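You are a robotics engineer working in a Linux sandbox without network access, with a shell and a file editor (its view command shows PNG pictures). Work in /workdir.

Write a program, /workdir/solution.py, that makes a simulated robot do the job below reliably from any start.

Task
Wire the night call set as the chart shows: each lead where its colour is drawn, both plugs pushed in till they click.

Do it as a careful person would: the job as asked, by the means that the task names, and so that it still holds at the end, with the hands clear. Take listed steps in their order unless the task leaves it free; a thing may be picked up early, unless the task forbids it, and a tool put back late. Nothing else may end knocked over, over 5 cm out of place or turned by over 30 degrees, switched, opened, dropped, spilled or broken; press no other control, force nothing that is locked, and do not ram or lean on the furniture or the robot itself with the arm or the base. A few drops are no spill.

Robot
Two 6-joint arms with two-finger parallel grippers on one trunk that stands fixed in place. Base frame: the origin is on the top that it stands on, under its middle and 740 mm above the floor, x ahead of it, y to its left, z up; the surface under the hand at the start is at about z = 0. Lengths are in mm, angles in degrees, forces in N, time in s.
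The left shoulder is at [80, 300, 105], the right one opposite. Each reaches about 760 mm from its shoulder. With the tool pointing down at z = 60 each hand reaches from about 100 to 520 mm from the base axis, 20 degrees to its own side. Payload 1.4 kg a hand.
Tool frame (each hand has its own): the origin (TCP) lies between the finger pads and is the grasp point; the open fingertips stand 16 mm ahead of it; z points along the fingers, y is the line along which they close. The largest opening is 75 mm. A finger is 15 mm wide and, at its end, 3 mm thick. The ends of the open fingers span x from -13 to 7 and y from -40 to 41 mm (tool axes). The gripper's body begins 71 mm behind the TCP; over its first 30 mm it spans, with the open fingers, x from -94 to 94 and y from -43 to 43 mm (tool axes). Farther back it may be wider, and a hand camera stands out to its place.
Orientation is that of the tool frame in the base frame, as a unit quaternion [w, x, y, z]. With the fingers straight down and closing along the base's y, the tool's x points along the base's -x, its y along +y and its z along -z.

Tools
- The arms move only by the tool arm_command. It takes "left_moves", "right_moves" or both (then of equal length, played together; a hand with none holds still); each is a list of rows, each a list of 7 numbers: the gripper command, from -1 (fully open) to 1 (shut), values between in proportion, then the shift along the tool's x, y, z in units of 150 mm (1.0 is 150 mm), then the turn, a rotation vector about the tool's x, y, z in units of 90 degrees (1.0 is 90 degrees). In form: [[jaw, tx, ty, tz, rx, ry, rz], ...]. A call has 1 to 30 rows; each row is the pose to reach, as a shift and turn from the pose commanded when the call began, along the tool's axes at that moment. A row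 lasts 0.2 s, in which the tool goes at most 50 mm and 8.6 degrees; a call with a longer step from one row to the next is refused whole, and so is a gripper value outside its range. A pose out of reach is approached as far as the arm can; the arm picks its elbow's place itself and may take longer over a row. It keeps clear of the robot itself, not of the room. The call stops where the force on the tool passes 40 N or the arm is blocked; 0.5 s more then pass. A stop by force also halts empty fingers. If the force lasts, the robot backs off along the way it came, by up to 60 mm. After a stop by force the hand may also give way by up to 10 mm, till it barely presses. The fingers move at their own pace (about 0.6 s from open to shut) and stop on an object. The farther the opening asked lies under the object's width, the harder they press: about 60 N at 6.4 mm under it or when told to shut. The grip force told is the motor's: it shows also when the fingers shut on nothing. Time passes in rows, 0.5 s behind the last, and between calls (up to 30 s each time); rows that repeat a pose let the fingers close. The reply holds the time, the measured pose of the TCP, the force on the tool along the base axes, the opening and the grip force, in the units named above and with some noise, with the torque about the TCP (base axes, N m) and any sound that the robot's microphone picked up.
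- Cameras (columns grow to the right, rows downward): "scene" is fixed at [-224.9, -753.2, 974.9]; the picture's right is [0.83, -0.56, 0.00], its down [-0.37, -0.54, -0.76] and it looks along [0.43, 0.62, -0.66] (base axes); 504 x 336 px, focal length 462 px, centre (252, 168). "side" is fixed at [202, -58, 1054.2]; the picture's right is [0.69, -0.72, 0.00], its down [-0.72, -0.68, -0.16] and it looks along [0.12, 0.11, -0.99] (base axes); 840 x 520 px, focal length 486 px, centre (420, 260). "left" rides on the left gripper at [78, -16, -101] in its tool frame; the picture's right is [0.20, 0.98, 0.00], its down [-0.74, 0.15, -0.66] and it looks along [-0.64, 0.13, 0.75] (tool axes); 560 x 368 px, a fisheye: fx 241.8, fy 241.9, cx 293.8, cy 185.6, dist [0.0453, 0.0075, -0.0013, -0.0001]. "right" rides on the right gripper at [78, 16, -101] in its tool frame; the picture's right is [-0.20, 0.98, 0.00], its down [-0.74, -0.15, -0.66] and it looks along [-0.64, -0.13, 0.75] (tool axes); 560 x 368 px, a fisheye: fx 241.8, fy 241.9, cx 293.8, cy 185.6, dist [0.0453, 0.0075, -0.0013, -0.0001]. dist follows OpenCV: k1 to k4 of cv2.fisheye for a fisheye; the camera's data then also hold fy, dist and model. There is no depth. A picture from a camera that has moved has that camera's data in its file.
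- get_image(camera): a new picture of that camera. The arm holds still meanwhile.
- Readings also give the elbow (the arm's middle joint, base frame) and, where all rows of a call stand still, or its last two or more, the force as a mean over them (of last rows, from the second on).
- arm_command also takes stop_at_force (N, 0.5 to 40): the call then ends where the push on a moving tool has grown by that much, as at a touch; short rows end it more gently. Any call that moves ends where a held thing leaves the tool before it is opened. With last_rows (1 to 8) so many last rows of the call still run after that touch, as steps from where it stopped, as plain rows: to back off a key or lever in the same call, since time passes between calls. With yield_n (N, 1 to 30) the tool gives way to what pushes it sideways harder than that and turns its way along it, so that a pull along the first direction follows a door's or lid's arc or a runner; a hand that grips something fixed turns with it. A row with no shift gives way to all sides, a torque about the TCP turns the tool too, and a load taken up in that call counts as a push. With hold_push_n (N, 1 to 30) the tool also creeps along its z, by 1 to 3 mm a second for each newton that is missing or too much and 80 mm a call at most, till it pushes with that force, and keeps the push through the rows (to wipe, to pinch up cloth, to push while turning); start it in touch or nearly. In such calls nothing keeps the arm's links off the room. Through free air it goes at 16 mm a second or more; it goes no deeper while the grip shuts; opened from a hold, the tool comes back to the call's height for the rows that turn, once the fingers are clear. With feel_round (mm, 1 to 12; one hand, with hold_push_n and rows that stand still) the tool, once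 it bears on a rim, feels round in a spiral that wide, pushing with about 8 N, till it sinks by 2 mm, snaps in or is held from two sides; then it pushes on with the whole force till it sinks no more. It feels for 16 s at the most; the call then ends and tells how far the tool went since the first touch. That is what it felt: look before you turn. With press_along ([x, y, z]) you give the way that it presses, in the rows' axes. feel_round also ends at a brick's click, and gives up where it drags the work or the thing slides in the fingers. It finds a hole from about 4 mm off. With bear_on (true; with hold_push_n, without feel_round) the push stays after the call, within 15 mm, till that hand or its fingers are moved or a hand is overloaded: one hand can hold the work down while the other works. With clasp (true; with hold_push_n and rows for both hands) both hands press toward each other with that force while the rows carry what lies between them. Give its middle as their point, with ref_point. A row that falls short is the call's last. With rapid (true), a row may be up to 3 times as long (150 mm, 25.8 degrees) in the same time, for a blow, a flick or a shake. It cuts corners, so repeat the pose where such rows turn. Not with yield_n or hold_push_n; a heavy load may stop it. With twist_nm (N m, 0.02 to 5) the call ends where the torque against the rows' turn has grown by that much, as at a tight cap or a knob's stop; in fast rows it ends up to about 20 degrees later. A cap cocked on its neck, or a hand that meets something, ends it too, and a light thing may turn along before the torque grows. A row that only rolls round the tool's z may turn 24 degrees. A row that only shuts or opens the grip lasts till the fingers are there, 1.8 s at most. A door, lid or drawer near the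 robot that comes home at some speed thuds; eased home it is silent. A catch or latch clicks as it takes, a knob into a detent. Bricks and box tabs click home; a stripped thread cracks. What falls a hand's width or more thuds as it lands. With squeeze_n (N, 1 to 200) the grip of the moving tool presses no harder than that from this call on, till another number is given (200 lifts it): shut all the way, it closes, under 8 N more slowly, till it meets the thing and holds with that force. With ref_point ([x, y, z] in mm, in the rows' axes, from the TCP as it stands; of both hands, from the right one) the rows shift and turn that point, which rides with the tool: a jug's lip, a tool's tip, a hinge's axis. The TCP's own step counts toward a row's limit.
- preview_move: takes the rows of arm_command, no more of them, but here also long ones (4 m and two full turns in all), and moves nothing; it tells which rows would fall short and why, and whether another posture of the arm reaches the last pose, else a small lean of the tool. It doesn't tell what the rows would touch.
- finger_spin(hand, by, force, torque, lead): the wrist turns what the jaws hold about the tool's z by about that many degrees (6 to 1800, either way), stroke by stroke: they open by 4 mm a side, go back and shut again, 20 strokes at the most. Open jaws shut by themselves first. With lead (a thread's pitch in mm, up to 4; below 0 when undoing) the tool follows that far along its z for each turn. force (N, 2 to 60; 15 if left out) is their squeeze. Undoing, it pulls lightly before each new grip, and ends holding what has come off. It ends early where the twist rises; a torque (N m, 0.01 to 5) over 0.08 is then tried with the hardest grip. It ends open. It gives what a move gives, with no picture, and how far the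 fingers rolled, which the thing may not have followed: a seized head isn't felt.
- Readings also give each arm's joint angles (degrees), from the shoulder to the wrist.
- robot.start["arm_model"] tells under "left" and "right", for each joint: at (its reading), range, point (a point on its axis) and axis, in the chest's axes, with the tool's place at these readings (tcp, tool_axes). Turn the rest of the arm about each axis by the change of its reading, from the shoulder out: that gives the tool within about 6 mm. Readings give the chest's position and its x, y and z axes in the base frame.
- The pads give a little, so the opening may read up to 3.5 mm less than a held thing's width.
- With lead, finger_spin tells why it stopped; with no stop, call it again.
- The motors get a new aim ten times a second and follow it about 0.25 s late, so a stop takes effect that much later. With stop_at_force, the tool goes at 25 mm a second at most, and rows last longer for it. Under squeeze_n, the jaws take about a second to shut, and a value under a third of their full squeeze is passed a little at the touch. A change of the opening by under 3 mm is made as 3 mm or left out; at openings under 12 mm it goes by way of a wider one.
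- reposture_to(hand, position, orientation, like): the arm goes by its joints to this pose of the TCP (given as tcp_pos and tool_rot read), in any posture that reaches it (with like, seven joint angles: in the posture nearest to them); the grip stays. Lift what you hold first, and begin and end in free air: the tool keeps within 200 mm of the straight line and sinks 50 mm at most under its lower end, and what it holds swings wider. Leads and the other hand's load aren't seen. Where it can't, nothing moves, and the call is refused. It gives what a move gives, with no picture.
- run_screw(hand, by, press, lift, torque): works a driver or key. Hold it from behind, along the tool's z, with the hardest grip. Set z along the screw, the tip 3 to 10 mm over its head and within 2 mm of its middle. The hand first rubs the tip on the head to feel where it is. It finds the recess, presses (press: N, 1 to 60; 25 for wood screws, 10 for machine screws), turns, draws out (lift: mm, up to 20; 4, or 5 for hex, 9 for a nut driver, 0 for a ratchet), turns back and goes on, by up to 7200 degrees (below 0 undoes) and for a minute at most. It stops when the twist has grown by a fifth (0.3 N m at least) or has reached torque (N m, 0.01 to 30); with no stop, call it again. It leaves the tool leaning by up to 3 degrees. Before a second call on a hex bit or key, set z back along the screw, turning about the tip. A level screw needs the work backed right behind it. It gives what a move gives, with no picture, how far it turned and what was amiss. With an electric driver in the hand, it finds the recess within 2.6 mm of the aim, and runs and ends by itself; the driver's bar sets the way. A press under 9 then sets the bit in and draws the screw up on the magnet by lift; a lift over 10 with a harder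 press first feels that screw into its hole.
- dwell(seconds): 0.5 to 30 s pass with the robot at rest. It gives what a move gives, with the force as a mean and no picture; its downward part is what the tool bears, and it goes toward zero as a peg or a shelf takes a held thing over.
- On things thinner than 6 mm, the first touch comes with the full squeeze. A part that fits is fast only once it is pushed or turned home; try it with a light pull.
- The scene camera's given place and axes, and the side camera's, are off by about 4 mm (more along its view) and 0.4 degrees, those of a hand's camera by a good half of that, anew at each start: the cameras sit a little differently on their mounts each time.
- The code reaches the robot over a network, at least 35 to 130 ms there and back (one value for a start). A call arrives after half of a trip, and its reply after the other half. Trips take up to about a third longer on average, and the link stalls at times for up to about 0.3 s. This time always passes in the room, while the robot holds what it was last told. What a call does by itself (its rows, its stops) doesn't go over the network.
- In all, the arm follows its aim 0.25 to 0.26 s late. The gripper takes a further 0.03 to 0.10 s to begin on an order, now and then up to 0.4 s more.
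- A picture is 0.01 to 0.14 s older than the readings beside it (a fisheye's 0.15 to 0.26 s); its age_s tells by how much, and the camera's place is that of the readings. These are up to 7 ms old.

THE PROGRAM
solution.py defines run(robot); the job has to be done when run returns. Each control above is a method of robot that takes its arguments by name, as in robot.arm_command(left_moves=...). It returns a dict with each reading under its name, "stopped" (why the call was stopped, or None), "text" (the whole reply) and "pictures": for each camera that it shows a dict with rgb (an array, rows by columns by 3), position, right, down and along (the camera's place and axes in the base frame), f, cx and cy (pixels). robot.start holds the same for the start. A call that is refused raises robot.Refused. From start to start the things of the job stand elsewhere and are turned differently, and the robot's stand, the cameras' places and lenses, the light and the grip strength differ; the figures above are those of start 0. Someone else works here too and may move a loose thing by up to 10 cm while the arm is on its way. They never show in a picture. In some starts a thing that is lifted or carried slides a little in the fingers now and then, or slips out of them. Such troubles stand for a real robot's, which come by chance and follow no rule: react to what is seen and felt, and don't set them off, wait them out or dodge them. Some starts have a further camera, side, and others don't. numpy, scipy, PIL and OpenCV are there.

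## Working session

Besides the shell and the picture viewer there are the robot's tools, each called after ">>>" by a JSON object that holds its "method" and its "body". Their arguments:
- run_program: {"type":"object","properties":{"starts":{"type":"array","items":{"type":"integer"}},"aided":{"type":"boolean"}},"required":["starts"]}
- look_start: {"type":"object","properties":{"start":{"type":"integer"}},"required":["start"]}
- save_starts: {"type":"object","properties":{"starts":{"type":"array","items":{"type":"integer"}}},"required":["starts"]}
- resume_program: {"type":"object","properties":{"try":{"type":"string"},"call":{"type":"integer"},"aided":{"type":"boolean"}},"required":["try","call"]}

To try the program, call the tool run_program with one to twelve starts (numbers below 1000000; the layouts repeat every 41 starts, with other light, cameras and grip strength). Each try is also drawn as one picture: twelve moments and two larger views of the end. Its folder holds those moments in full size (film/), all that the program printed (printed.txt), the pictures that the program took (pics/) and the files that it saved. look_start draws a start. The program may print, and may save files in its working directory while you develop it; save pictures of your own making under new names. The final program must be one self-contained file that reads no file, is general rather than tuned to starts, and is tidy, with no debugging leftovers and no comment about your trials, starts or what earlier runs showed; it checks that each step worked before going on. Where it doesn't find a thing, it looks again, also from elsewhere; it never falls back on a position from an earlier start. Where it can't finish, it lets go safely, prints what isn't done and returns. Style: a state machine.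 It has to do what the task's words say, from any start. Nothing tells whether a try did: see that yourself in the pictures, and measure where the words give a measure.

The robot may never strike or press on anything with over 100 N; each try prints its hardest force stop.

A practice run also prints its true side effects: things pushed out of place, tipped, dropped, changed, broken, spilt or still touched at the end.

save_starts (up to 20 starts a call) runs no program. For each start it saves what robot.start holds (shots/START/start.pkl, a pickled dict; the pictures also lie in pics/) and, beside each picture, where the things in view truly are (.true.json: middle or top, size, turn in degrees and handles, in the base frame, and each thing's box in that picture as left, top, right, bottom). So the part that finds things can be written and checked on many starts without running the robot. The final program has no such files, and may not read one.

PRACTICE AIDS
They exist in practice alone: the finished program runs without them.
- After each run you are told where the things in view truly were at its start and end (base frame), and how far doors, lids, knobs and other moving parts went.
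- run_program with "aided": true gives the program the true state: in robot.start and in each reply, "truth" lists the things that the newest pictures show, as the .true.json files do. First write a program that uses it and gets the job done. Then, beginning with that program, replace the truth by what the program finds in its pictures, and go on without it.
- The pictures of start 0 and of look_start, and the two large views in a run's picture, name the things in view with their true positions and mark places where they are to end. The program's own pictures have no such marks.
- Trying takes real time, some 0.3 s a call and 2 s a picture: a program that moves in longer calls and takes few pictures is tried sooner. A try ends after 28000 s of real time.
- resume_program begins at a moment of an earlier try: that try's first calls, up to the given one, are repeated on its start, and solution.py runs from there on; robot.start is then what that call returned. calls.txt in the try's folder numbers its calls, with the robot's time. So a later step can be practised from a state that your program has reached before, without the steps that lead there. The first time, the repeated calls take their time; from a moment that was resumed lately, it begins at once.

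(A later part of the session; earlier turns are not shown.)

```bash
cd /workdir/dev; cat m6.py; cat dbg.py
```

```text
# ---------------------------------------------------------------------------------------------------- the job

class Job:
    """The state machine.  Each state is a method that does one step, checks it and returns the next state."""
    # The cameras' x and z, the hands' tilt, and how far apart they go.
    LOOKOUTS = [(-235, 255, 7, 0), (-268, 235, -8, 0), (-160, 220, 4, 70)]
    CHART_LOOKOUTS = [("left", -150, 40, 280), ("right", -150, -40, 280), ("left", -90, 60, 260), ("right", -90, -60, 300)]
    PECKS = [(0, 0), (0, 0), (0, 2), (0, -2), (2, 0), (-2, 0)]
    MOST_ROUNDS, MOST_TROUBLES = 70, 25

    def __init__(self, robot):
        self.rig = Rig(robot)
        self.wiring, self.filled, self.unlocated = None, set(), set(HANDS)
        self.scene, self.plugs = Scene(), []
        self.failed, self.laid = {colour: [] for colour in KINDS}, {colour: [] for colour in KINDS}
        self.errand = self.held = self.lead = self.empty_sag = None
        self.pecks = self.presses = self.troubles = self.rounds = 0

    def run(self, state=None):
        state = state or self.begin
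        while state:
            try:
                state = state()
            except (Trouble, ValueError, IndexError, cv2.error) as trouble:
                print("trouble in %s: %s" % (state.__name__, trouble))
                self.troubles += 1
                state = self.recover if self.troubles < self.MOST_TROUBLES + 5 else self.finish

    # ------------------------------------------------------------ helpers

    def missing(self, colour):
        """How many plugs of a colour aren't in yet."""
        return 2 - sum(self.wiring[socket] == colour for socket in self.filled)

    def lookout(self, hand, x, y, z, tilt):
        """The pose that has the hand's camera at a point, tilted as little more than asked as the wrist allows."""
        for tilt in range(tilt, tilt + 40, 2):
            tool = hand_pose([0, 0, 0], 0, tilt)
            tool = shifted(tool, [x, y, z] - (tool @ self.rig.calibration.mount(hand))[:3, 3])
            if self.rig.reach(hand, tool, 4) is not None:
                return tool
        raise Trouble("a lookout is out of reach")

    def parked(self, hand):
        x, z, tilt, _ = self.LOOKOUTS[0]
        return self.lookout(hand, x, self.rig.shoulder(hand)[1] + (130 if hand == "left" else -130), z, tilt)

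    def way_to(self, hand, goal, height=95):
        """Up, across and down to a goal."""
        first, last = raised(self.rig.tool(hand), height), raised(goal, height)
        halfway = hand_pose((first[:3, 3] + last[:3, 3]) / 2, (bearing(first) + bearing(last)) / 2, TILT)
        return [first] + [halfway] * int(abs(bearing(first) - bearing(last)) > 100) + [last, goal]

    def go_alone(self, hand, goal):
        """Bring one hand to a goal while the other makes room."""
        other = HANDS[hand == "left"]
        self.rig.move({hand: self.way_to(hand, goal), other: [self.parked(other)]}, rest=1)

    def look_over(self, x, z, tilt, shift):
        """What the hands' cameras show of the table, each from two places."""
        rig, tabletops = self.rig, []
        middle = (rig.shoulder("left")[1] + rig.shoulder("right")[1]) / 2
        stops = [(290 + shift, np.clip(shift - 95, middle - 200, middle - 40)),
                 (np.clip(95 - shift, middle + 40, middle + 200), -290 - shift)]
        for stop in sorted(stops, key=lambda stop: sum(abs(rig.tool(hand)[1, 3] - y) for hand, y in zip(HANDS, stop))):
            rig.move({hand: self.way_to(hand, self.lookout(hand, x, y, z, tilt)) for hand, y in zip(HANDS, stop)}, rest=1)
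            for hand in HANDS:
                view = rig.look(hand, search=hand in self.unlocated)
                self.unlocated = self.unlocated - {hand} if view.marks else self.unlocated | {hand}
                tabletops += [Tabletop(view)] if view.marks else []
        return tabletops

    def tip_in_hand(self):
        return apply(self.held, [self.errand.kind.tip, 0, 0])

    def tip(self, tool):
        """Where the held plug's tip is from its socket's mouth."""
        return apply(tool, self.tip_in_hand()) - [0, SOCKET_Y[self.errand.socket], SOCKET_Z]

    def facing(self, depth, turn=(0, 0, 0)):
        errand = self.errand
        return plug_facing(errand.socket, errand.kind, errand.roll, [depth, *self.PECKS[self.pecks]], turn) @ inverse(self.held)

    def beside_socket(self, depth):
        """The hand's pose that has the held plug before the plain front of the unit."""
        y = SOCKET_Y[self.errand.socket]
        neighbour = SOCKET_Y[np.abs(SOCKET_Y - y).argsort()[1]]
        return shifted(self.facing(depth), [0, 14 * np.sign(neighbour - y), 0])

    def pushing(self, depth, force, turn=(0, 0, 0)):
        """The aim that pushes the plug along its socket with a force."""
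        return self.rig.pushing(self.errand.hand, self.facing(depth, turn), self.tip_in_hand(), force) + self.lead

    def lean(self, depth, force, turn=(0, 0, 0), rows=2):
        """Push, and tell how deep the plug is then and by what turn it is askew."""
        rig, hand = self.rig, self.errand.hand
        rig.send({hand: np.linspace(rig.aim[hand], self.pushing(depth, force, turn), rows + 1)[1:]})
        tool = rig.bent_tool(hand, self.tip_in_hand(), force)
        return self.tip(tool)[0], np.degrees(np.cross([1, 0, 0], (tool @ self.held)[:3, 0]))

    def rock(self, depth, force, turn, angle):
        """Push while the plug's rear end goes round in a small circle, which frees the joints of their friction."""
        circle = np.linspace(0, 2 * np.pi, 7)
        rocks = angle * np.c_[1.5 * np.sin(circle), np.cos(circle), np.sin(circle)]
        self.rig.send({self.errand.hand: [self.pushing(depth, force, np.add(turn, rock)) for rock in rocks]})

    def shut(self):
        rig, hand = self.rig, self.errand.hand
        self.empty_sag, self.pecks, self.presses = rig.sag[hand], 0, 0
        rig.set_jaw(hand, 0)
        self.check_hold()

    def check_hold(self):
        """A plug has to show its width; a cord sinks into the pads, and has only to be alone between them."""
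        opening = self.rig.opening(self.errand.hand)
        if opening > 4.5 if self.errand.behind else abs(opening - (2 * self.errand.radius - 1.5)) > 1.5:
            self.held = None
            raise Trouble("the fingers are shut on %.1f mm" % opening)

    # ------------------------------------------------------------ finding things

    def begin(self):
        rig = self.rig
        for hand in HANDS:
            rig.calibration.locate(View(rig.robot.start["pictures"][hand], hand, rig.angles[hand], rig.opening(hand)), True)
        for hand in HANDS:
            rig.rest_aim(hand)
        return self.survey

    def survey(self):
        """Look over the table and the sockets, from further places while plugs are missing."""
        self.rig.jaw = {hand: 20.0 if self.wiring else 75.0 for hand in HANDS}
        self.errand, self.scene, seen = None, Scene(), []
        for lookout in self.LOOKOUTS:
            for tabletop in self.look_over(*lookout):
                self.scene.add(tabletop)
                seen = distinct(seen + tabletop.plugs(filter(self.missing, KINDS)))
            self.filled = {socket for socket in self.filled if self.scene.in_socket(socket, self.wiring[socket]) is not False}
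            self.plugs = [plug for colour in KINDS for plug in [plug for plug in seen if plug.colour == colour][:self.missing(colour)]]
            unseen = len(SOCKET_Y) - len(self.filled) - sum(plug.fit > 0.75 for plug in self.plugs)
            if len(self.scene.tabletops) >= 7 and not unseen:
                break
        if not self.scene.tabletops:
            raise Trouble("the set isn't seen")
        for plug in self.plugs:
            plug.course = Course(self.scene, plug)
        return self.choose if self.wiring else self.read_chart

    def read_chart(self):
        for hand, x, y, z in self.CHART_LOOKOUTS:
            self.go_alone(hand, self.lookout(hand, x, y, z, 72))
            self.wiring = wiring_on_chart(self.rig.look(hand, learn=False))
            if self.wiring:
                return self.choose
        raise Trouble("the chart can't be read")

    def choose(self):
        self.rounds += 1
        if len(self.filled) == len(SOCKET_Y) or self.rounds > self.MOST_ROUNDS or self.troubles >= self.MOST_TROUBLES:
            return self.finish
        self.errand = Planner(self).reseating()
        if self.errand:
            return self.regrip
        self.errand = Planner(self).choose()
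        if self.errand is None:
            raise Trouble("no plug can be reached")
        return self.approach

    # ------------------------------------------------------------ taking a plug

    def approach(self):
        """Hover over the place to grip, and look at it closely."""
        rig, errand, hand = self.rig, self.errand, self.errand.hand
        planned, expected = errand.frame(), Planner(self).best_run_up(errand)
        rig.jaw[hand] = 0.0
        self.go_alone(hand, errand.tool(60, planned @ plug_pose([-min(errand.run_up, 25), 0, 0], 0)))
        tabletop = Tabletop(rig.look(hand))
        self.scene.add(tabletop)
        seen = sorted(tabletop.plugs([errand.plug.colour], errand.plug.position, 45),
                      key=lambda plug: distance_of(plug.frame, errand.plug.frame))
        if seen:
            self.plugs[self.plugs.index(errand.plug)] = errand.plug = seen[0]
        errand.plug.course = Course(self.scene, errand.plug)
        if not (errand.behind in errand.plug.course.shown if errand.behind else seen or tabletop.covers(errand.plug)):
            raise Trouble("the %s lead isn't where it was" % errand.plug.colour)
        moved = to_twist(inverse(planned) @ errand.frame())
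        if np.linalg.norm(moved[:3]) > 15 or abs(moved[5]) > 25 or Planner(self).best_run_up(errand) > expected + 15:
            return self.choose
        return self.reach_down if Planner(self).can_grip(hand, errand.tool(0), 3) else self.choose

    def reach_down(self):
        """Come down with shut fingers, so that no cord gets between them, open them low, and run up to the place to grip."""
        rig, errand, hand = self.rig, self.errand, self.errand.hand
        landing, height = errand.landing(), -2 if errand.behind else 0
        rig.move({hand: [errand.tool(50, landing), errand.tool(2 * errand.kind.radius + 5, landing)]}, pace=20)
        rig.set_jaw(hand, errand.landing_opening())
        rig.move({hand: [errand.tool(height, landing)]}, pace=6, touching=True)
        if errand.run_up:
            rig.set_jaw(hand, errand.opening)
            way = [errand.tool(height, errand.frame(back)) for back in range(errand.run_up - 8, -1, -8)]
            rig.move({hand: way}, pace=9, touching=True)
        miss = apply(rig.look(hand).tool(), CORNER) - apply(errand.tool(0), CORNER)
        if miss[2] > 4 or np.linalg.norm(miss) > 8:
            raise Trouble("the fingers are held off the %s lead" % errand.plug.colour)
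        return self.grip

    def grip(self):
        rig, errand, hand = self.rig, self.errand, self.errand.hand
        self.shut()
        held = inverse(rig.look(hand).tool()) @ errand.frame()
        along, across = unit(held[:3, 0] * [1, 0, 1]), np.array([0, np.sign(held[1, 1]), 0])
        self.held = pose(np.stack([along, across, np.cross(along, across)], axis=1), held[:3, 3] * [1, 0, 1])
        errand.origin = errand.frame()
        return self.draw_out

    def draw_out(self):
        """Draw the plug back from under other leads, as far as it takes or the arm can."""
        rig, errand, hand = self.rig, self.errand, self.errand.hand
        tool, back = shifted(rig.tool(hand), [0, 0, 4]), unit((errand.frame(errand.run_up + 8) - errand.frame())[:3, 3] * [1, 1, 0])
        for pull in np.arange(errand.pull(), 0, -8):
            if Planner(self).can_grip(hand, shifted(tool, pull * back), 2):
                errand.origin = shifted(errand.origin, pull * back)
                rig.haul(hand, [tool, shifted(tool, pull * back)], pace=15)
                break
        return self.lay_down if errand.socket is None else self.carry

    def regrip(self):
        """Take hold of a plug that sticks in its socket."""
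        rig, errand, hand = self.rig, self.errand, self.errand.hand
        goal = errand.frame() @ inverse(usual_hold(errand.kind))
        rig.jaw[hand] = errand.opening
        self.go_alone(hand, lifted_off(goal))
        rig.look(hand)
        rig.move({hand: [goal]}, pace=6, touching=True)
        self.shut()
        self.held, self.lead = usual_hold(errand.kind), rig.aim[hand] - rig.angles[hand] - rig.sag[hand]
        return self.withdraw

    def lay_down(self):
        """Put the gripped part on its spot.  A plug that hangs by its cord is trailed into line on the way."""
        rig, errand, hand = self.rig, self.errand, self.errand.hand
        self.laid[errand.plug.colour].append(errand.spot[:3, 3] + errand.behind * errand.spot[:3, 0])
        goal, trail = errand.tool(1, errand.spot), 0.7 * errand.behind * errand.spot[:3, 0]
        errand.spot = errand.origin
        rig.haul(hand, self.way_to(hand, shifted(goal, trail + [0, 0, 16]), 85) + [shifted(goal, [0, 0, 12])])
        rig.move({hand: [goal]}, pace=6, touching=True)
        return self.release

    def release(self):
        rig, hand = self.rig, self.errand.hand
        rig.set_jaw(hand, self.errand.opening)
        if self.empty_sag is not None:
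            rig.sag[hand] = self.empty_sag
        self.held = self.empty_sag = None
        rig.move({hand: [lifted_off(rig.tool(hand))]}, pace=15, touching=True)
        return self.survey

    # ------------------------------------------------------------ plugging it in

    def carry(self):
        """Lift the plug and bring it over its socket, by a roundabout way if its other end has to come out from under a loop."""
        rig, errand, hand = self.rig, self.errand, self.errand.hand
        way = self.way_to(hand, raised(self.beside_socket(-22), 100), CARRY_HEIGHT)
        corners = [shifted(way[-2], [-back, 0, 0]) for back in (160, 130, 100)] if errand.roundabout else []
        way[-2:-2] = [corner for corner in corners if rig.reach(hand, corner) is not None][:1]
        errand.spot = errand.origin
        rig.haul(hand, way)
        errand.spot = None
        self.check_hold()
        rig.look(hand)
        return self.inspect

    def inspect(self):
        """Find how the plug sits in the fingers now: a light touch on the unit tells how far forward, a picture the rest."""
        rig, errand, hand = self.rig, self.errand, self.errand.hand
        rig.move({hand: [self.beside_socket(-14)]}, pace=18, touching=True)
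        rig.send({hand: np.linspace(rig.aim[hand], rig.pushing(hand, self.beside_socket(3), self.tip_in_hand(), 4), 7)[1:]}, rest=1)
        self.check_hold()
        view = rig.look(hand, learn=False)
        for _ in range(2):
            self.held = self.held @ plug_pose([-self.tip(view.tool())[0], 0, 0], 0)
            held = fit_held(view, errand.plug.colour, self.held, self.scene.wood(hand))
            self.held = self.held if held is None else held
        away = shifted(rig.tool(hand), [-11, 0, 0])
        errand.roll = Planner(self).roll_at(hand, errand.socket, self.held)
        shift = to_twist(inverse(usual_hold(errand.kind)) @ self.held)
        if errand.roll is None or abs(shift[0]) > 9 or abs(shift[4]) > 18:
            raise Trouble("the plug sits askew in the fingers")
        rig.move({hand: [away, self.facing(-13)]}, pace=9, touching=True)
        return self.align

    def align(self):
        """Bring the pin in line with the socket, just short of it."""
        rig, hand, trim = self.rig, self.errand.hand, np.zeros(6)
        for attempt in range(5):
            goal = self.facing(-5)
            rig.settle(hand, self.facing(-13), goal, trim)
            miss = np.linalg.norm((self.tip(rig.look(hand).tool()) - self.tip(goal))[1:])
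            if miss < 0.8 + 0.15 * attempt:
                break
            trim = np.clip(trim + 0.8 * (rig.angles_at(hand, goal) - rig.angles[hand]), -2.5, 2.5)
        self.check_hold()
        if miss > 3:
            raise Trouble("the plug can't be brought in line")
        self.lead = rig.aim[hand] - rig.angles[hand] - rig.sag[hand]
        return self.enter

    def enter(self):
        """Push lightly; a pin that stays on the socket's rim is tried again a little beside."""
        rig, entered = self.rig, max(3.2, self.errand.kind.pin / 4)
        rig.clicked = False
        self.lean(-1, 1, rows=3)
        self.lean(0, 7, rows=5)
        depth, _ = self.lean(5, 10)
        if depth < entered and not rig.clicked:
            self.rock(5, 10, (0, 0, 0), 1.5)
            depth, _ = self.lean(5, 11)
        if depth > entered or rig.clicked:
            return self.press
        self.lean(-8, 0, rows=3)
        if self.pecks + 1 == len(self.PECKS):
            raise Trouble("the plug doesn't find its socket")
        self.pecks += 1
        return self.inspect

    def press(self):
        """Push straight, and harder whenever the plug stands still, till it clicks."""
        rig, hand, pin = self.rig, self.errand.hand, self.errand.kind.pin
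        force, strongest, turn, stalls = 10, min(rig.strongest(hand, self.tip_in_hand()), 28), np.zeros(3), 0
        depth, gain = self.tip(rig.bent_tool(hand, self.tip_in_hand(), force))[0], pin - 12
        try:
            while not rig.clicked and stalls < 4:
                goal = min(depth + 5, pin + 1)
                if gain < 3:
                    stalls += force >= strongest
                    force = min(force + 3, strongest * (1 + 0.03 * stalls))
                    if force > 15:
                        self.rock(goal, force - 1, turn, 1.5 + 0.4 * stalls)
                if not rig.clicked:
                    reached, askew = self.lean(goal, force, turn)
                    depth, gain, turn = reached, reached - depth, np.clip(turn - 0.6 * askew, -3, 3)
            self.lean(min(depth, pin) if not rig.clicked else pin, 0, rows=3)
        except Trouble:
            self.check_hold()
        if not rig.clicked:
            return self.withdraw
        self.filled.add(self.errand.socket)
        return self.release

    def withdraw(self):
        """Draw out a plug that hasn't been heard to click.  One that is all the way in and holds fast is home."""
        rig, hand = self.rig, self.errand.hand
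        depth = self.tip(rig.look(hand, learn=False).tool())[0]
        for force in range(-3, -20, -3):
            before = np.inf
            while -6 < depth < before - 2:
                before, (depth, _) = depth, self.lean(depth - 5, force)
        self.lean(depth if depth > 0 else -12, 0, rows=3)
        self.presses += 1
        if depth > self.errand.kind.pin - 2:
            self.filled.add(self.errand.socket)
            return self.release
        if depth > -3 or self.presses > 1 + (self.errand.origin is None):
            raise Trouble("the plug doesn't click")
        return self.inspect

    # ------------------------------------------------------------ when something went wrong, and the end

    def recover(self):
        """Lay down what the hand still holds, where it came from if its cord has snagged; then let go and look anew."""
        rig, errand = self.rig, self.errand
        if errand is None:
            return self.survey if self.troubles < self.MOST_TROUBLES else self.finish
        self.failed[errand.plug.colour].append(errand.landing()[:3, 3])
        errand.setbacks += 1
        tool = rig.tool(errand.hand)
        if self.held is None or errand.setbacks > 3 or apply(tool, self.tip_in_hand())[0] > 3 and tool[2, 3] < 65:
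            return self.release
        if errand.spot is None:
            errand.spot = Planner(self).free_spot(errand)
        if errand.spot is None or errand.setbacks == 3:
            errand.spot = plug_pose([min(tool[0, 3], -90), tool[1, 3], 0], bearing(tool) + 180 * errand.turned)
        rig.move({errand.hand: [shifted(tool, [-12, 0, 0])]}, pace=10, touching=True)
        return self.lay_down

    def finish(self):
        """Leave the hands open and clear, and tell what isn't done."""
        for hand in HANDS:
            try:
                self.rig.set_jaw(hand, 40.0)
                self.rig.move({hand: self.way_to(hand, self.parked(hand))}, touching=True)
            except Trouble as trouble:
                print("the %s hand isn't parked: %s" % (hand, trouble))
        undone = [colour for colour in KINDS if self.missing(colour)]
        print("Not wired: " + ", ".join(undone) if undone else "All five leads are wired as the chart shows.")


def run(robot):
    Job(robot).run()
import pickle, time, os, traceback
np.set_printoptions(precision=1, suppress=True, linewidth=220)
class Spy:
    def __init__(s, robot):
        s.robot, s.start, s.Refused, s.log = robot, robot.start, robot.Refused, [('start', {}, robot.start, {})]
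        s.job = None; s.state = ''; s.first = 0
    def __getattr__(s, name):
        if name.startswith('__'): raise AttributeError(name)
        def call(**kw):
            r = getattr(s.robot, name)(**kw); s.log.append((name, kw, r, dict(state=s.state, n=s.first+len(s.log))))
            for l in r['text'].split('\n'):
                if l.startswith('stopped') or (l.startswith('heard') and l != 'heard: snap'): say('     !!', l)
            return r
        return call
_print, _out = print, []
def say(*a): _out.append(' '.join(map(str, a)))
def print(*a): say(*a); _print(*a)
def truth(r, colour):
    return [(t['centre'], t['yaw']+90, t['tilt']-90) for t in r.get('truth', []) if t['name'] == colour + ' plug']
def snapshot(job):
    rig = {k: v for k, v in job.rig.__dict__.items() if k not in ('robot', 'chains', 'calibration', 'look')}
    cal = {k: v for k, v in job.rig.calibration.__dict__.items() if k in ('state', 'spread', 'last_angles')}
    return copy.deepcopy(dict(rig=rig, cal=cal, filled=job.filled, wiring=job.wiring, failed=job.failed, laid=job.laid))
def trace(job, spy):
    rig = job.rig; spy.snaps = {}
    def wrap(name):
        f = getattr(job, name)
        def g():
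            spy.state = name; n = spy.first + len(spy.log) - 1; t = time.process_time()
            if name == 'survey': spy.snaps[n] = snapshot(job)
            try: return f()
            except (ValueError, IndexError, cv2.error): say(traceback.format_exc()); raise
            finally:
                t = time.process_time() - t; e = job.errand; txt = ''
                if name == 'survey': txt = ' '.join('%s(%d,%d,%d f%.2f)' % (p.colour[:3], *p.position[:2], p.yaw, p.fit) for p in job.plugs) + ' marks ' + str([t_.view.marks for t_ in job.scene.tabletops])
                try:
                    if name == 'choose' and e and len(job.filled) < 10: txt = '%s %s(%d,%d,%d) behind %d turned %d runup %d way %.0f roll %s -> %s' % (e.hand, e.plug.colour, *e.plug.position[:2], e.plug.yaw, e.behind, e.turned, e.run_up, e.in_the_way(), str(e.roll) + " thread %.0f round %d" % (Planner(job).threading(e), e.roundabout), e.socket if e.spot is None else (e.spot[:2,3], round(yaw_of(e.spot))))
                    if name == 'approach': txt = '%s yaw %.1f fit %.2f runup %d way %.0f thread %.0f pull %d under %s' % (e.frame()[:2,3], yaw_of(e.frame()), e.plug.fit, e.run_up, e.in_the_way(), Planner(job).threading(e), e.pull(), {c: (int(u.min()), int(u.max())) for c, u in e.plug.course.under.items() if len(u)})
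                    if name in ('grip', 'inspect') and job.held is not None: txt = 'held %s w %.1f roll %s sag %s' % (to_twist(inverse(usual_hold(e.kind)) @ job.held), rig.opening(e.hand), e.roll, rig.sag[e.hand])
                    if name == 'read_chart': txt = str(job.wiring)
                except Exception as x: txt = 'TRACEFAIL ' + repr(x)
                say('#%d t%.0f cpu%.1f %s: %s' % (n, rig.reading['clock'], t, name, txt))
        g.__name__ = name
        setattr(job, name, g)
    for name, f in list(Job.__dict__.items()):
        if callable(f) and name in STATES: wrap(name)
    look0, lean0 = rig.look, job.lean
    def look(hand, **kw):
        v = look0(hand, **kw); e = job.errand
        spy.log[-1][3].update(hand=hand, camera=v.camera, mount=v.mount, opening=v.opening, angles=v.angles, marks=v.marks, held=job.held, colour=e and e.plug.colour, socket=e and e.socket, plug=e and e.frame(), set=rig.calibration.set_pose(), filled=set(job.filled))
        if spy.state in ('inspect', 'align', 'enter', 'withdraw') and job.held is not None and e.socket is not None:
            mine = apply(rig.calibration.set_pose() @ v.tool() @ job.held, [(e.kind.pin - 9)/2, 0, 0])
            say('     look %s marks %d tip %s turn %s' % (spy.state, v.marks, job.tip(v.tool()), to_twist(v.tool() @ job.held)[3:]), [(np.array(t[0]) - mine, t[2]) for t in truth(spy.log[-1][2], e.plug.colour) if np.linalg.norm(np.array(t[0]) - mine) < 30])
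        return v
    def lean(depth, force, *a, **kw):
        r = lean0(depth, force, *a, **kw)
        say('     lean %.1f %.0f -> %.1f askew %s e %.1f Fx %.0f %s' % (depth, force, r[0], r[1], np.abs(rig.aim[job.errand.hand]-rig.angles[job.errand.hand]).max(), rig.reading[job.errand.hand+'_ft_force'][0], 'CLICK' if rig.clicked else ''))
        return r
    rig.look, job.lean = look, lean
STATES = 'begin draw_out reach_down read_chart survey choose approach grip inspect carry align enter press withdraw regrip release lay_down recover check finish give_up'.split()
def run(robot):
    spy = Spy(robot); snap = None
    if 'RESUME' in globals():
        L = pickle.load(open('/workdir/runs/%s/log.pkl' % RESUME[0], 'rb')); spy.start = L['log'][0][2]; snap = L['snaps'][RESUME[1]]; spy.first = RESUME[1]; spy.log = [L['log'][0]]
    job = Job(spy); trace(job, spy); job.MOST_ROUNDS = globals().get('ROUNDS', 26)
    if snap:
        job.rig.__dict__.update(snap['rig']); job.rig.calibration.__dict__.update(snap['cal']); job.filled, job.wiring = snap['filled'], snap['wiring']
        job.unlocated, job.failed, job.laid = set(), snap.get('failed', job.failed), snap.get('laid', job.laid)
    try: job.run(job.survey if snap else None)
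    except Exception: print(traceback.format_exc())
    finally:
        print('FILLED', sorted(job.filled), 'troubles', job.troubles, 'rounds', job.rounds)
        open('trace.txt', 'w').write('\n'.join(_out) + '\n')
        pickle.dump(dict(log=spy.log, snaps=spy.snaps), open('log.pkl', 'wb'))
```

```bash
cd /workdir/dev; cat m1.py m2.py; cat tr.sh tl.py sh.py t29.py ed.py
```

```text
# ---------------------------------------------------------------------------------------------------- the arms

class Chain:
    """The kinematics of one arm in the base frame, by the angles that its six motors read."""
    JOINTS = [0, 1, 3, 4, 5, 6]

    def __init__(self, start, hand):
        model = start["arm_model"][hand]
        chest = pose(np.array(start["chest axes"]).T, start["chest position"])
        self.home = np.array(model["at"])[self.JOINTS]
        self.limits = np.array(model["range"])[self.JOINTS]
        self.points = apply(chest, np.array(model["point"])[self.JOINTS])
        self.axes = unit(np.array(model["axis"])[self.JOINTS] @ chest[:3, :3].T)
        self.tool = chest @ pose(nearest_rotation(np.array(model["tool_axes"]).T), model["tcp"])

    def forward(self, angles):
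        """The tool's pose, and the joints' axes and a point on each."""
        frame, axes, points = np.eye(4), np.empty((6, 3)), np.empty((6, 3))
        for i, turn in enumerate(np.radians(angles - self.home)):
            axes[i], points[i] = frame[:3, :3] @ self.axes[i], apply(frame, self.points[i])
            rotation = cv2.Rodrigues(self.axes[i] * turn)[0]
            frame = frame @ pose(rotation, self.points[i] - rotation @ self.points[i])
        return frame @ self.tool, axes, points

    def tool_at(self, angles):
        return self.forward(angles)[0]

    def jacobian(self, angles, point=(0, 0, 0)):
        """How a point of the tool shifts and the tool turns for each degree of each joint."""
        frame, axes, points = self.forward(angles)
        return np.vstack([np.radians(np.cross(axes, apply(frame, point) - points)).T, axes.T])

    def solve(self, goal, seed):
        """The angles that give the pose, or None."""
        angles = np.array(seed, float)
        for _ in range(25):
            frame, axes, points = self.forward(angles)
            miss = np.r_[goal[:3, 3] - frame[:3, 3], np.degrees(cv2.Rodrigues(goal[:3, :3] @ frame[:3, :3].T)[0][:, 0])]
            if np.abs(miss).max() < 0.01:
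                return angles
            jacobian = np.vstack([np.radians(np.cross(axes, frame[:3, 3] - points)).T, axes.T])
            step = np.linalg.solve(jacobian.T @ jacobian + 1e-4 * np.eye(6), jacobian.T @ miss)
            angles += step * min(1.0, 25 / np.abs(step).max())
        return None

    def margin(self, angles):
        """How far the nearest joint is from its limit."""
        return min((angles - self.limits[:, 0]).min(), (self.limits[:, 1] - angles).min())


# ---------------------------------------------------------------------------------------------------- pictures

# One finger (tool axes, y outward from its pad) and the gripper's body, as the corners of convex shapes.
FINGER = np.array([[6, 0, 16], [6, 3, 16], [-6, 0, 16], [-6, 3, 16], [7, 0, -66], [7, 26, -40], [7, 24, -66],
                   [-45, 0, -28], [-45, 12, -30], [-70, 0, -45], [-70, 24, -66]], float)
FINGERTIP = np.array([[6, 0, 16], [6, 2.4, 16], [-6.3, 0, 16], [-6.3, 2.4, 16], [6.4, 0, -10], [6.4, 7, -10],
                      [-25, 0, -10], [-25, 7.8, -10]])
BODY = np.array([[x, y, z] for x in (-94, 10) for y in (-46, 46) for z in (-130, -62)], float)


def camera_pose(picture):
    axes = np.stack([picture["right"], picture["down"], picture["along"]], axis=1)
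    return pose(nearest_rotation(axes), picture["position"])


class View:
    """A picture of a hand's fisheye camera.  Calibration.locate gives it its pose."""

    def __init__(self, picture, hand, angles, opening):
        self.hand, self.angles, self.opening = hand, angles, opening
        self.rgb = np.asarray(picture["rgb"]).astype(np.float32)
        self.gray = self.rgb.mean(axis=2)
        self.focal = np.array([picture["f"], picture["fy"]])
        self.centre = np.array([picture["cx"], picture["cy"]])
        self.distortion = np.r_[np.asarray(picture["dist"])[::-1], 1.0]
        self.camera = self.mount = self.free = self.lit = None
        self.marks = 0

    def pixels(self, points, camera=None):
        local = apply(inverse(self.camera if camera is None else camera), points)
        radius = np.hypot(local[..., 0], local[..., 1]) + 1e-9
        angle = np.arctan2(radius, local[..., 2])
        bent = angle * np.polyval(self.distortion, np.minimum(angle, 1.6) ** 2)
        return self.centre + self.focal * local[..., :2] * (bent / radius)[..., None]

    def tool(self):
        return self.camera @ inverse(self.mount)

    def rays(self, pixels):
        """Unit directions through pixels."""
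        flat = (np.asarray(pixels, float) - self.centre) / self.focal
        bent = np.linalg.norm(flat, axis=-1) + 1e-9
        angle = bent
        for _ in range(6):
            angle = bent / np.polyval(self.distortion, angle ** 2)
        local = np.concatenate([flat * (np.sin(angle) / bent)[..., None], np.cos(angle)[..., None]], axis=-1)
        return local @ self.camera[:3, :3].T

    def on_level(self, pixels, height):
        rays = self.rays(pixels)
        return self.camera[:3, 3] + rays * ((height - self.camera[2, 3]) / np.minimum(rays[..., 2:], -1e-3))

    @staticmethod
    def sample(image, pixels):
        return cv2.remap(image, np.asarray(pixels, np.float32), None, cv2.INTER_LINEAR)

    def shape_mask(self, corners, camera=None):
        """The pixels that a convex shape covers."""
        share = np.linspace(0, 1, 5)[:, None, None, None]
        points = (corners[:, None] * share + corners[None] * (1 - share)).reshape(-1, 3)
        mask = np.zeros(self.gray.shape, np.uint8)
        outline = cv2.convexHull(np.round(self.pixels(points, camera) * 8).astype(np.int32))
        return cv2.fillConvexPoly(mask, outline, 1, shift=3)

    def finger(self, shape, side):
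        return (shape + [0, self.opening / 2, 0]) * [1, side, 1]

    def fingertips(self, mount):
        """Points of the two open fingers (tool axes) and the pixels that show them, where these stand out clearly."""
        points, pixels = [], []
        for side in (1, -1):
            point = self.finger(np.array([6.0, 1.5, 12]), side)
            expected = self.pixels(point, mount)
            column, row = np.round(expected).astype(int)
            outline = (self.pixels(self.finger(FINGERTIP, side), mount) - [column - 12, row - 12]) * 8 + 3.5
            shape = cv2.fillConvexPoly(np.full((200, 200), 255, np.uint8), cv2.convexHull(np.round(outline).astype(np.int32)), 0)
            shape = cv2.GaussianBlur(cv2.resize(shape, (25, 25), interpolation=cv2.INTER_AREA).astype(np.float32), (0, 0), 0.8)
            seen = self.gray[row - 24:row + 25, column - 24:column + 25]
            score = cv2.matchTemplate(seen, shape, cv2.TM_CCOEFF_NORMED)
            j, i = np.add(np.unravel_index(score[1:-1, 1:-1].argmax(), (23, 23)), 1)
            if score[j, i] > 0.94:
                points.append(point)
                pixels.append(expected + [i - 12 + parabola_peak(*score[j, i - 1:i + 2]),
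                                          j - 12 + parabola_peak(*score[j - 1:j + 2, i])])
        return np.array(points), np.array(pixels)

    def set_mount(self, mount):
        """Given the camera's pose on the tool, mark the pixels that show neither the gripper nor the lens's rim."""
        self.mount = mount
        rows, columns = np.indices(self.gray.shape)
        self.lit = np.hypot(columns - self.centre[0], rows - self.centre[1]) < 282
        hidden = self.shape_mask(BODY, mount)
        for side in (1, -1):
            hidden |= self.shape_mask(self.finger(FINGER, side), mount)
        self.gripper = hidden > 0
        self.free = (self.lit & (cv2.dilate(hidden, np.ones((7, 7), np.uint8)) == 0)).astype(np.float32)


def parabola_peak(before, at, after):
    return 0.5 * (before - after) / min(before - 2 * at + after, -1e-9)


class Fronts:
    """Finds the print on the units' fronts in a picture."""
    SCALE = 2
    BANDS = ((2, 15), (16, 29), (28, 48))

    def __init__(self):
        cells = np.frombuffer(zlib.decompress(base64.b64decode(PRINT)), np.uint8).reshape(PRINT_SHAPE)
        self.coarse = cv2.GaussianBlur(1 - cells.astype(np.float32) / 7, (0, 0), 1.0)
        rows, columns = np.indices((PRINT_SHAPE[0] * self.SCALE, PRINT_SHAPE[1] * self.SCALE), np.float32) / self.SCALE
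        fine = cv2.remap(1 - cells.astype(np.float32) / 7, columns, rows, cv2.INTER_CUBIC, None, cv2.BORDER_REPLICATE)
        self.fine = cv2.GaussianBlur(fine, (0, 0), 0.5 * self.SCALE)
        self.patches = []
        for top, bottom in self.BANDS:
            inked = np.flatnonzero(cells[top + 2:bottom - 1].max(axis=0) > 1)
            for run in np.split(inked, np.flatnonzero(np.diff(inked) > 5) + 1):
                cuts = np.linspace(run[0] - 2, run[-1] + 2, 2 + (run[-1] - run[0]) // 23).round().astype(int)
                self.patches += [(top, bottom, left, right) for left, right in zip(cuts, cuts[1:])]

    @staticmethod
    def point(row, column):
        row, column = np.broadcast_arrays(row, column)
        return np.stack([0.0 * row, PRINT_CORNER[0] - column, PRINT_CORNER[1] - row], axis=-1)

    def match(self, view, camera, reach):
        """Points of the fronts and the pixels that show them, each within reach (mm) of where camera puts it."""
        points, pixels, scale = [], [], self.SCALE
        for top, bottom, left, right in self.patches:
            middle = self.point((top + bottom) / 2, (left + right) / 2)
            probe = view.pixels(middle + [[0, 0, 0], [0, 1, 0], [0, 0, 1]], camera)
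            if np.linalg.svd(probe[1:] - probe[0])[1][1] < 0.42 or middle[0] < camera[0, 3]:
                continue
            rows = np.arange((top - reach) * scale, (bottom + reach) * scale + 1) / scale
            columns = np.arange((left - reach) * scale, (right + reach) * scale + 1) / scale
            grid = view.pixels(self.point(rows[:, None], columns[None]), camera)
            free = view.sample(view.free, grid)
            if free.mean() < 0.4:
                continue
            patch = self.fine[top * scale:bottom * scale + 1, left * scale:right * scale + 1]
            seen = cv2.GaussianBlur(view.sample(view.gray, grid), (0, 0), 0.4 * scale)
            score = cv2.matchTemplate(seen, patch, cv2.TM_CCOEFF_NORMED)
            j, i = np.unravel_index(score.argmax(), score.shape)
            inside = 0 < j < score.shape[0] - 1 and 0 < i < score.shape[1] - 1
            if not inside or score[j, i] < 0.7 or free[j:j + patch.shape[0], i:i + patch.shape[1]].min() < 0.5:
                continue
            down = (j + parabola_peak(*score[j - 1:j + 2, i])) / scale - reach
            across = (i + parabola_peak(*score[j, i - 1:i + 2])) / scale - reach
            points.append(middle)
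            pixels.append(view.pixels(middle - [0, across, down], camera))
        return np.array(points).reshape(-1, 3), np.array(pixels).reshape(-1, 2)

    def guesses(self, view, camera):
        """Matches like those of match, for when the set's place isn't known yet: the likeliest places of its units."""
        found = []
        for distance in range(-70, 71, 14):
            ys, zs = camera[1, 3] + np.arange(300, -300, -1.0), np.arange(130, -20, -1.0)
            plane = np.stack(np.broadcast_arrays(float(distance), ys[None], zs[:, None]), axis=-1)
            grid = view.pixels(plane, camera)
            seen = cv2.GaussianBlur(view.sample(view.gray, grid), (0, 0), 1.0)
            for middle in (315, 210, 96, 8, -105, -210, -315):
                left = PRINT_CORNER[0] - middle - 38
                score = cv2.matchTemplate(seen, self.coarse[:, left:left + 77], cv2.TM_CCOEFF_NORMED)
                j, i = np.unravel_index(score.argmax(), score.shape)
                rows, columns = np.array([8, 8, 38, 38]), np.array([8, 68, 8, 68])
                found.append((score[j, i], self.point(rows, left + columns), grid[j + rows, i + columns]))
        return [guess[1:] for guess in sorted(found, key=lambda guess: -guess[0])[:12]]


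class Calibration:
    """A Kalman filter for the place of the set and for what the arms' readings are off by.

    Its state: the set's pose in the base frame, and for each arm its joints' offsets, their play, and the shift of
    the camera on its mount.  Every picture that shows the units' fronts corrects it.
    """
    PLAY = np.array([0.5, 0.4, 0.4, 0.6, 0.4, 0.4])
    PIXEL_NOISE = 0.25

    def __init__(self, start, chains):
        self.chains, self.fronts = chains, Fronts()
        self.state = np.r_[480.0, np.zeros(41)]
        arm = np.r_[1.5, 1.5, 1.5, 2.5, 2.5, 2.5, self.PLAY, 2.0, 2.0, 2.0, 0.25, 0.25, 0.25]
        self.spread = np.diag(np.r_[80, 200, 0.5, 0.1, 0.1, 10, arm, arm] ** 2)
        self.nominal = {hand: inverse(chains[hand].tool) @ camera_pose(start["pictures"][hand]) for hand in HANDS}
        self.last_angles = {hand: chains[hand].home for hand in HANDS}

    @staticmethod
    def part(hand, name):
        first = 6 + 18 * HANDS.index(hand) + {"offset": 0, "play": 6, "mount": 12}[name]
        return slice(first, first + 6)

    def set_pose(self):
        """The set's frame in the base frame."""
        return from_twist(self.state[:6])

    def error(self, hand):
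        return self.state[self.part(hand, "offset")] + self.state[self.part(hand, "play")]

    def mount(self, hand):
        return self.nominal[hand] @ from_twist(self.state[self.part(hand, "mount")])

    def tool(self, hand, angles):
        """Where the tool truly is at these readings."""
        return inverse(self.set_pose()) @ self.chains[hand].tool_at(angles + self.error(hand))

    def angles_for(self, hand, goal, seed):
        """The readings at which the tool truly is at goal, or None."""
        angles = self.chains[hand].solve(self.set_pose() @ goal, seed + self.error(hand))
        return None if angles is None else angles - self.error(hand)

    def camera(self, view):
        return self.tool(view.hand, view.angles) @ self.mount(view.hand)

    def correct(self, predict, measured, noise, columns):
        """An iterated, robust Kalman step.  Returns the state's new spread and each measurement's miss."""
        before, jacobian = self.state.copy(), np.zeros((measured.size, self.state.size))
        for step in range(7):
            predicted = predict()
            if step in (0, 1, 3):
                for column in columns:
                    self.state[column] += 1e-3
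                    jacobian[:, column] = (predict() - predicted).ravel() / 1e-3
                    self.state[column] -= 1e-3
            miss = np.linalg.norm(measured - predicted, axis=1)
            scale = max(1.5 * noise, 1.5 * np.median(miss))
            variance = np.repeat(noise ** 2 * (1 + (miss / scale) ** 2) ** 2, measured.shape[1])
            gain = np.linalg.solve(jacobian @ self.spread @ jacobian.T + np.diag(variance), jacobian @ self.spread).T
            self.state = before + gain @ ((measured - predicted).ravel() + jacobian @ (self.state - before))
        spread = self.spread - gain @ jacobian @ self.spread
        return (spread + spread.T) / 2, np.linalg.norm(measured - predict(), axis=1)

    def fit(self, view, points, pixels, noise):
        first = self.part(view.hand, "offset").start
        return self.correct(lambda: view.pixels(points, self.camera(view)), pixels, noise,
                            [*range(6), *range(first, first + 18)])

    def learn_mount(self, view):
        """Correct the camera's place on the hand by where it sees the open fingers."""
        points, pixels = view.fingertips(self.mount(view.hand))
        if len(points):
            part = self.part(view.hand, "mount")
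            self.spread, _ = self.correct(lambda: view.pixels(points, self.mount(view.hand)), pixels, 0.4,
                                          range(part.start, part.stop))

    def loosen(self, hand, angles):
        """The joints' play and give change as the arm moves."""
        keep = np.ones(self.state.size)
        part = self.part(hand, "play")
        keep[part] = 0.93 * np.exp(-np.abs(angles - self.last_angles[hand]).mean() / 25)
        self.state *= keep
        self.spread *= np.outer(keep, keep)
        self.spread[part, part] += np.diag((1 - keep[part] ** 2) * self.PLAY ** 2)
        self.last_angles[hand] = angles

    def track(self, view, reaches):
        """Correct the state by matches sought within each of the reaches in turn.  Returns how many fit, and the spread."""
        before = self.state.copy()
        for reach in reaches:
            points, pixels = self.fronts.match(view, self.camera(view), reach)
            if len(points) < 4:
                return 0, None
            self.state = before.copy()
            spread, miss = self.fit(view, points, pixels, self.PIXEL_NOISE)
        return int((miss < 0.8).sum()), spread

    def locate(self, view, search=False):
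        """Give the view its pose, and learn from it.  With search, the set is sought in the whole picture."""
        if view.opening > 74:
            self.learn_mount(view)
        view.set_mount(self.mount(view.hand))
        self.loosen(view.hand, view.angles)
        before = self.state.copy()
        best = (0, before, self.spread)
        if search:
            attempts = [(guess, (7, 4, 2), 10) for guess in self.fronts.guesses(view, self.camera(view))]
        else:
            attempts = [(None, (5, 2), 5), (None, (12, 5, 2), 6)]
        for guess, reaches, fewest in attempts:
            self.state = before.copy()
            if guess is not None:
                self.fit(view, *guess, 1.5)
            count, spread = self.track(view, reaches)
            if count > best[0] and count >= fewest:
                best = (count, self.state.copy(), spread)
            if best[0] >= 10 and not search:
                break
        view.marks, self.state, self.spread = best
        view.camera, view.mount = self.camera(view), self.mount(view.hand)


#!/bin/bash
grep -v "^     l" /workdir/runs/$1/trace.txt | grep -v -E "(draw_out|carry|align|enter|release|press|lay_down|recover|withdraw|reach_down|begin): $" | grep -v -E "(inspect: |grip: $|read_chart: \('black', 'blue', 'blue', 'black', 'green', 'red', 'red', 'green', 'yellow', 'yellow'\))" | grep -v -E "approach: .*runup 0 way 0 thread 0 pull 0 under \{\}" | sed -E 's/ t[0-9]+ cpu[0-9.]+//; s/ marks \[.*//; s/ roll \S+ sag .*//; s/ f0\.9[0-9]//g; s/ f1\.00//g; s/behind 0 //; s/turned 0 //; s/runup 0 //; s/way 0 //; s/thread 0 //; s/round 0 //; s/roll \S+ //; s/array//; s/ +/ /g; s/held \[.*\] //; s/trouble in/!!/' | grep -v -E "^#[0-9]+ grip: w 1[0-4]\." | if [ "$2" = s ]; then cat; else grep -v " survey: "; fi | cut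 -c1-170
import sys
from off import *
def surveys(L):
    ns=sorted(L['snaps']); out={n:[] for n in ns}
    for v,m,r in views(L,['survey']):
        out[max(n for n in ns if n<m['n'])].append(v)
    return out
def mosaic(V, s=0.75, x0=20, x1=-300, y0=400, y1=-380, z=4):
    xs,ys=np.arange(x0,x1,-1/s),np.arange(y0,y1,-1/s)
    P=np.stack(np.broadcast_arrays(xs[:,None],ys[None],float(z)),-1); best=np.full(P.shape[:2],np.inf); im=np.zeros(P.shape,np.float32)
    for v in V:
        px=v.pixels(P); d=np.where(v.sample(v.free,px)>.9,np.linalg.norm(P-v.camera[:3,3],axis=-1),np.inf)
        g=170/np.median(v.rgb[v.free>0][:,0]); k=d<best; im[k]=v.sample(v.rgb,px)[k]*g; best=np.minimum(best,d)
    return np.ascontiguousarray(np.clip(im[...,::-1],0,255).astype(np.uint8))
if __name__=='__main__':
    L=load(sys.argv[1]); S=surveys(L); sel=[int(a) for a in sys.argv[2:]]
    sheet([text(mosaic(V),'#%d'%n) for n,V in S.items() if V and (not sel or sel[0]<=n<=sel[1])],3)
import sys
from off import *
L=load(sys.argv[1]); ns=[int(a) for a in sys.argv[2:]]
sheet([text(flip(bgr(v,1.15)),'#%d %s'%(m['n'],m['state'])) for v,m,r in views(L) if m['n'] in ns],3)
import sys,time
from off import *
from tl import surveys, mosaic
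WIRING=('black','blue','blue','black','green','red','red','green','yellow','yellow')
def job_at(L,n,V):
    class R: start=L['log'][0][2]
    job=Job(R); snap=L['snaps'][n]
    job.rig.calibration.__dict__.update(snap['cal'])
    for name,kw,r,m in L['log']:
        if m.get('n',0)>n and 'set' in m and m['marks']: job.rig.calibration.state[:6]=to_twist(m['set']); break
    job.filled=set(snap['filled']); job.wiring=WIRING
    for v in V:
        if v.marks: job.scene.add(Tabletop(v))
    seen=distinct([p for t in job.scene.tabletops for p in t.plugs(filter(job.missing,KINDS))])
    job.plugs=[p for c in KINDS for p in [p for p in seen if p.colour==c][:job.missing(c)]]
    for p in job.plugs: p.course=Course(job.scene,p)
    return job
def desc(e): return '%s %s(%d,%d,%d) behind %d turned %d runup %d way %.0f round %d roll %s -> %s' % (e.hand, e.plug.colour, *e.plug.position[:2], e.plug.yaw, e.behind, e.turned, e.run_up, e.in_the_way(), e.roundabout, e.roll, e.socket if e.spot is None else (e.spot[:2,3], round(yaw_of(e.spot))))
def draw(job,V,e,s=1.0):
    im=mosaic(V,s,x1=-330); px=lambda p:(int((400-p[1])*s),int((20-p[0])*s))
    for p in job.plugs:
        for q in p.course.points[7:]: cv2.circle(im,px(q),1,(255,255,255),-1)
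        for c,u in p.course.under.items():
            for b in u: cv2.circle(im,px(p.course.frame(b)[:3,3]),2,(255,0,255),-1)
    if e:
        cv2.circle(im,px(e.landing()[:3,3]),8,(255,255,0),1); cv2.circle(im,px(e.frame()[:3,3]),10,(255,255,255),1)
    return im
if __name__=='__main__':
    L=load(sys.argv[1]); S=surveys(L); ims=[]; verbose='-v' in sys.argv; sel=[a for a in sys.argv[2:] if a!='-v']
    for n,V in S.items():
        if not V or (sel and str(n) not in sel): continue
        t=time.process_time(); job=job_at(L,n,V)
        if len(job.filled)==10: continue
        t1=time.process_time(); P=Planner(job)
        e=P.reseating(); print('#',n,sorted(job.filled),' '.join('%s(%d,%d,%d)' % (p.colour[:3], *p.position[:2], p.yaw) for p in job.plugs), 'RESEAT' if e else '')
        print('    ',{c:round(float(v),1) for c,v in P.order_costs().items()}, {p.colour[:3]+'%d'%p.position[1]:{c[:3]:(int(u.min()),int(u.max())) for c,u in p.course.under.items() if len(u)} for p in job.plugs if any(map(len,p.course.under.values()))})
        e=P.choose(); print('    %.1f+%.1fs'%(t1-t,time.process_time()-t1), e and desc(e), e and ('thread %.0f pull %d'%(P.threading(e),e.pull())))
        ims.append(text(draw(job,V,e),'#%d'%n))
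        if verbose:
            O=P.order_costs()
            for c,e in sorted(((c+O[e.plug.colour],e) for p in job.plugs for c,e in P.ways(p)),key=lambda w:w[0])[:12]: print('      %.1f'%c,desc(e),'thread %.0f'%(P.threading(e)))
    sheet(ims,2)
def sub(f,a,b,n=1):
    s=open(f).read(); assert s.count(a)>=1,(f,a); assert n==0 or s.count(a)==n,(f,a,s.count(a)); open(f,'w').write(s.replace(a,b))
def between(f,a,b,new):
    s=open(f).read(); i=s.index(a); j=s.index(b,i+1); open(f,'w').write(s[:i]+new+s[j:])
```

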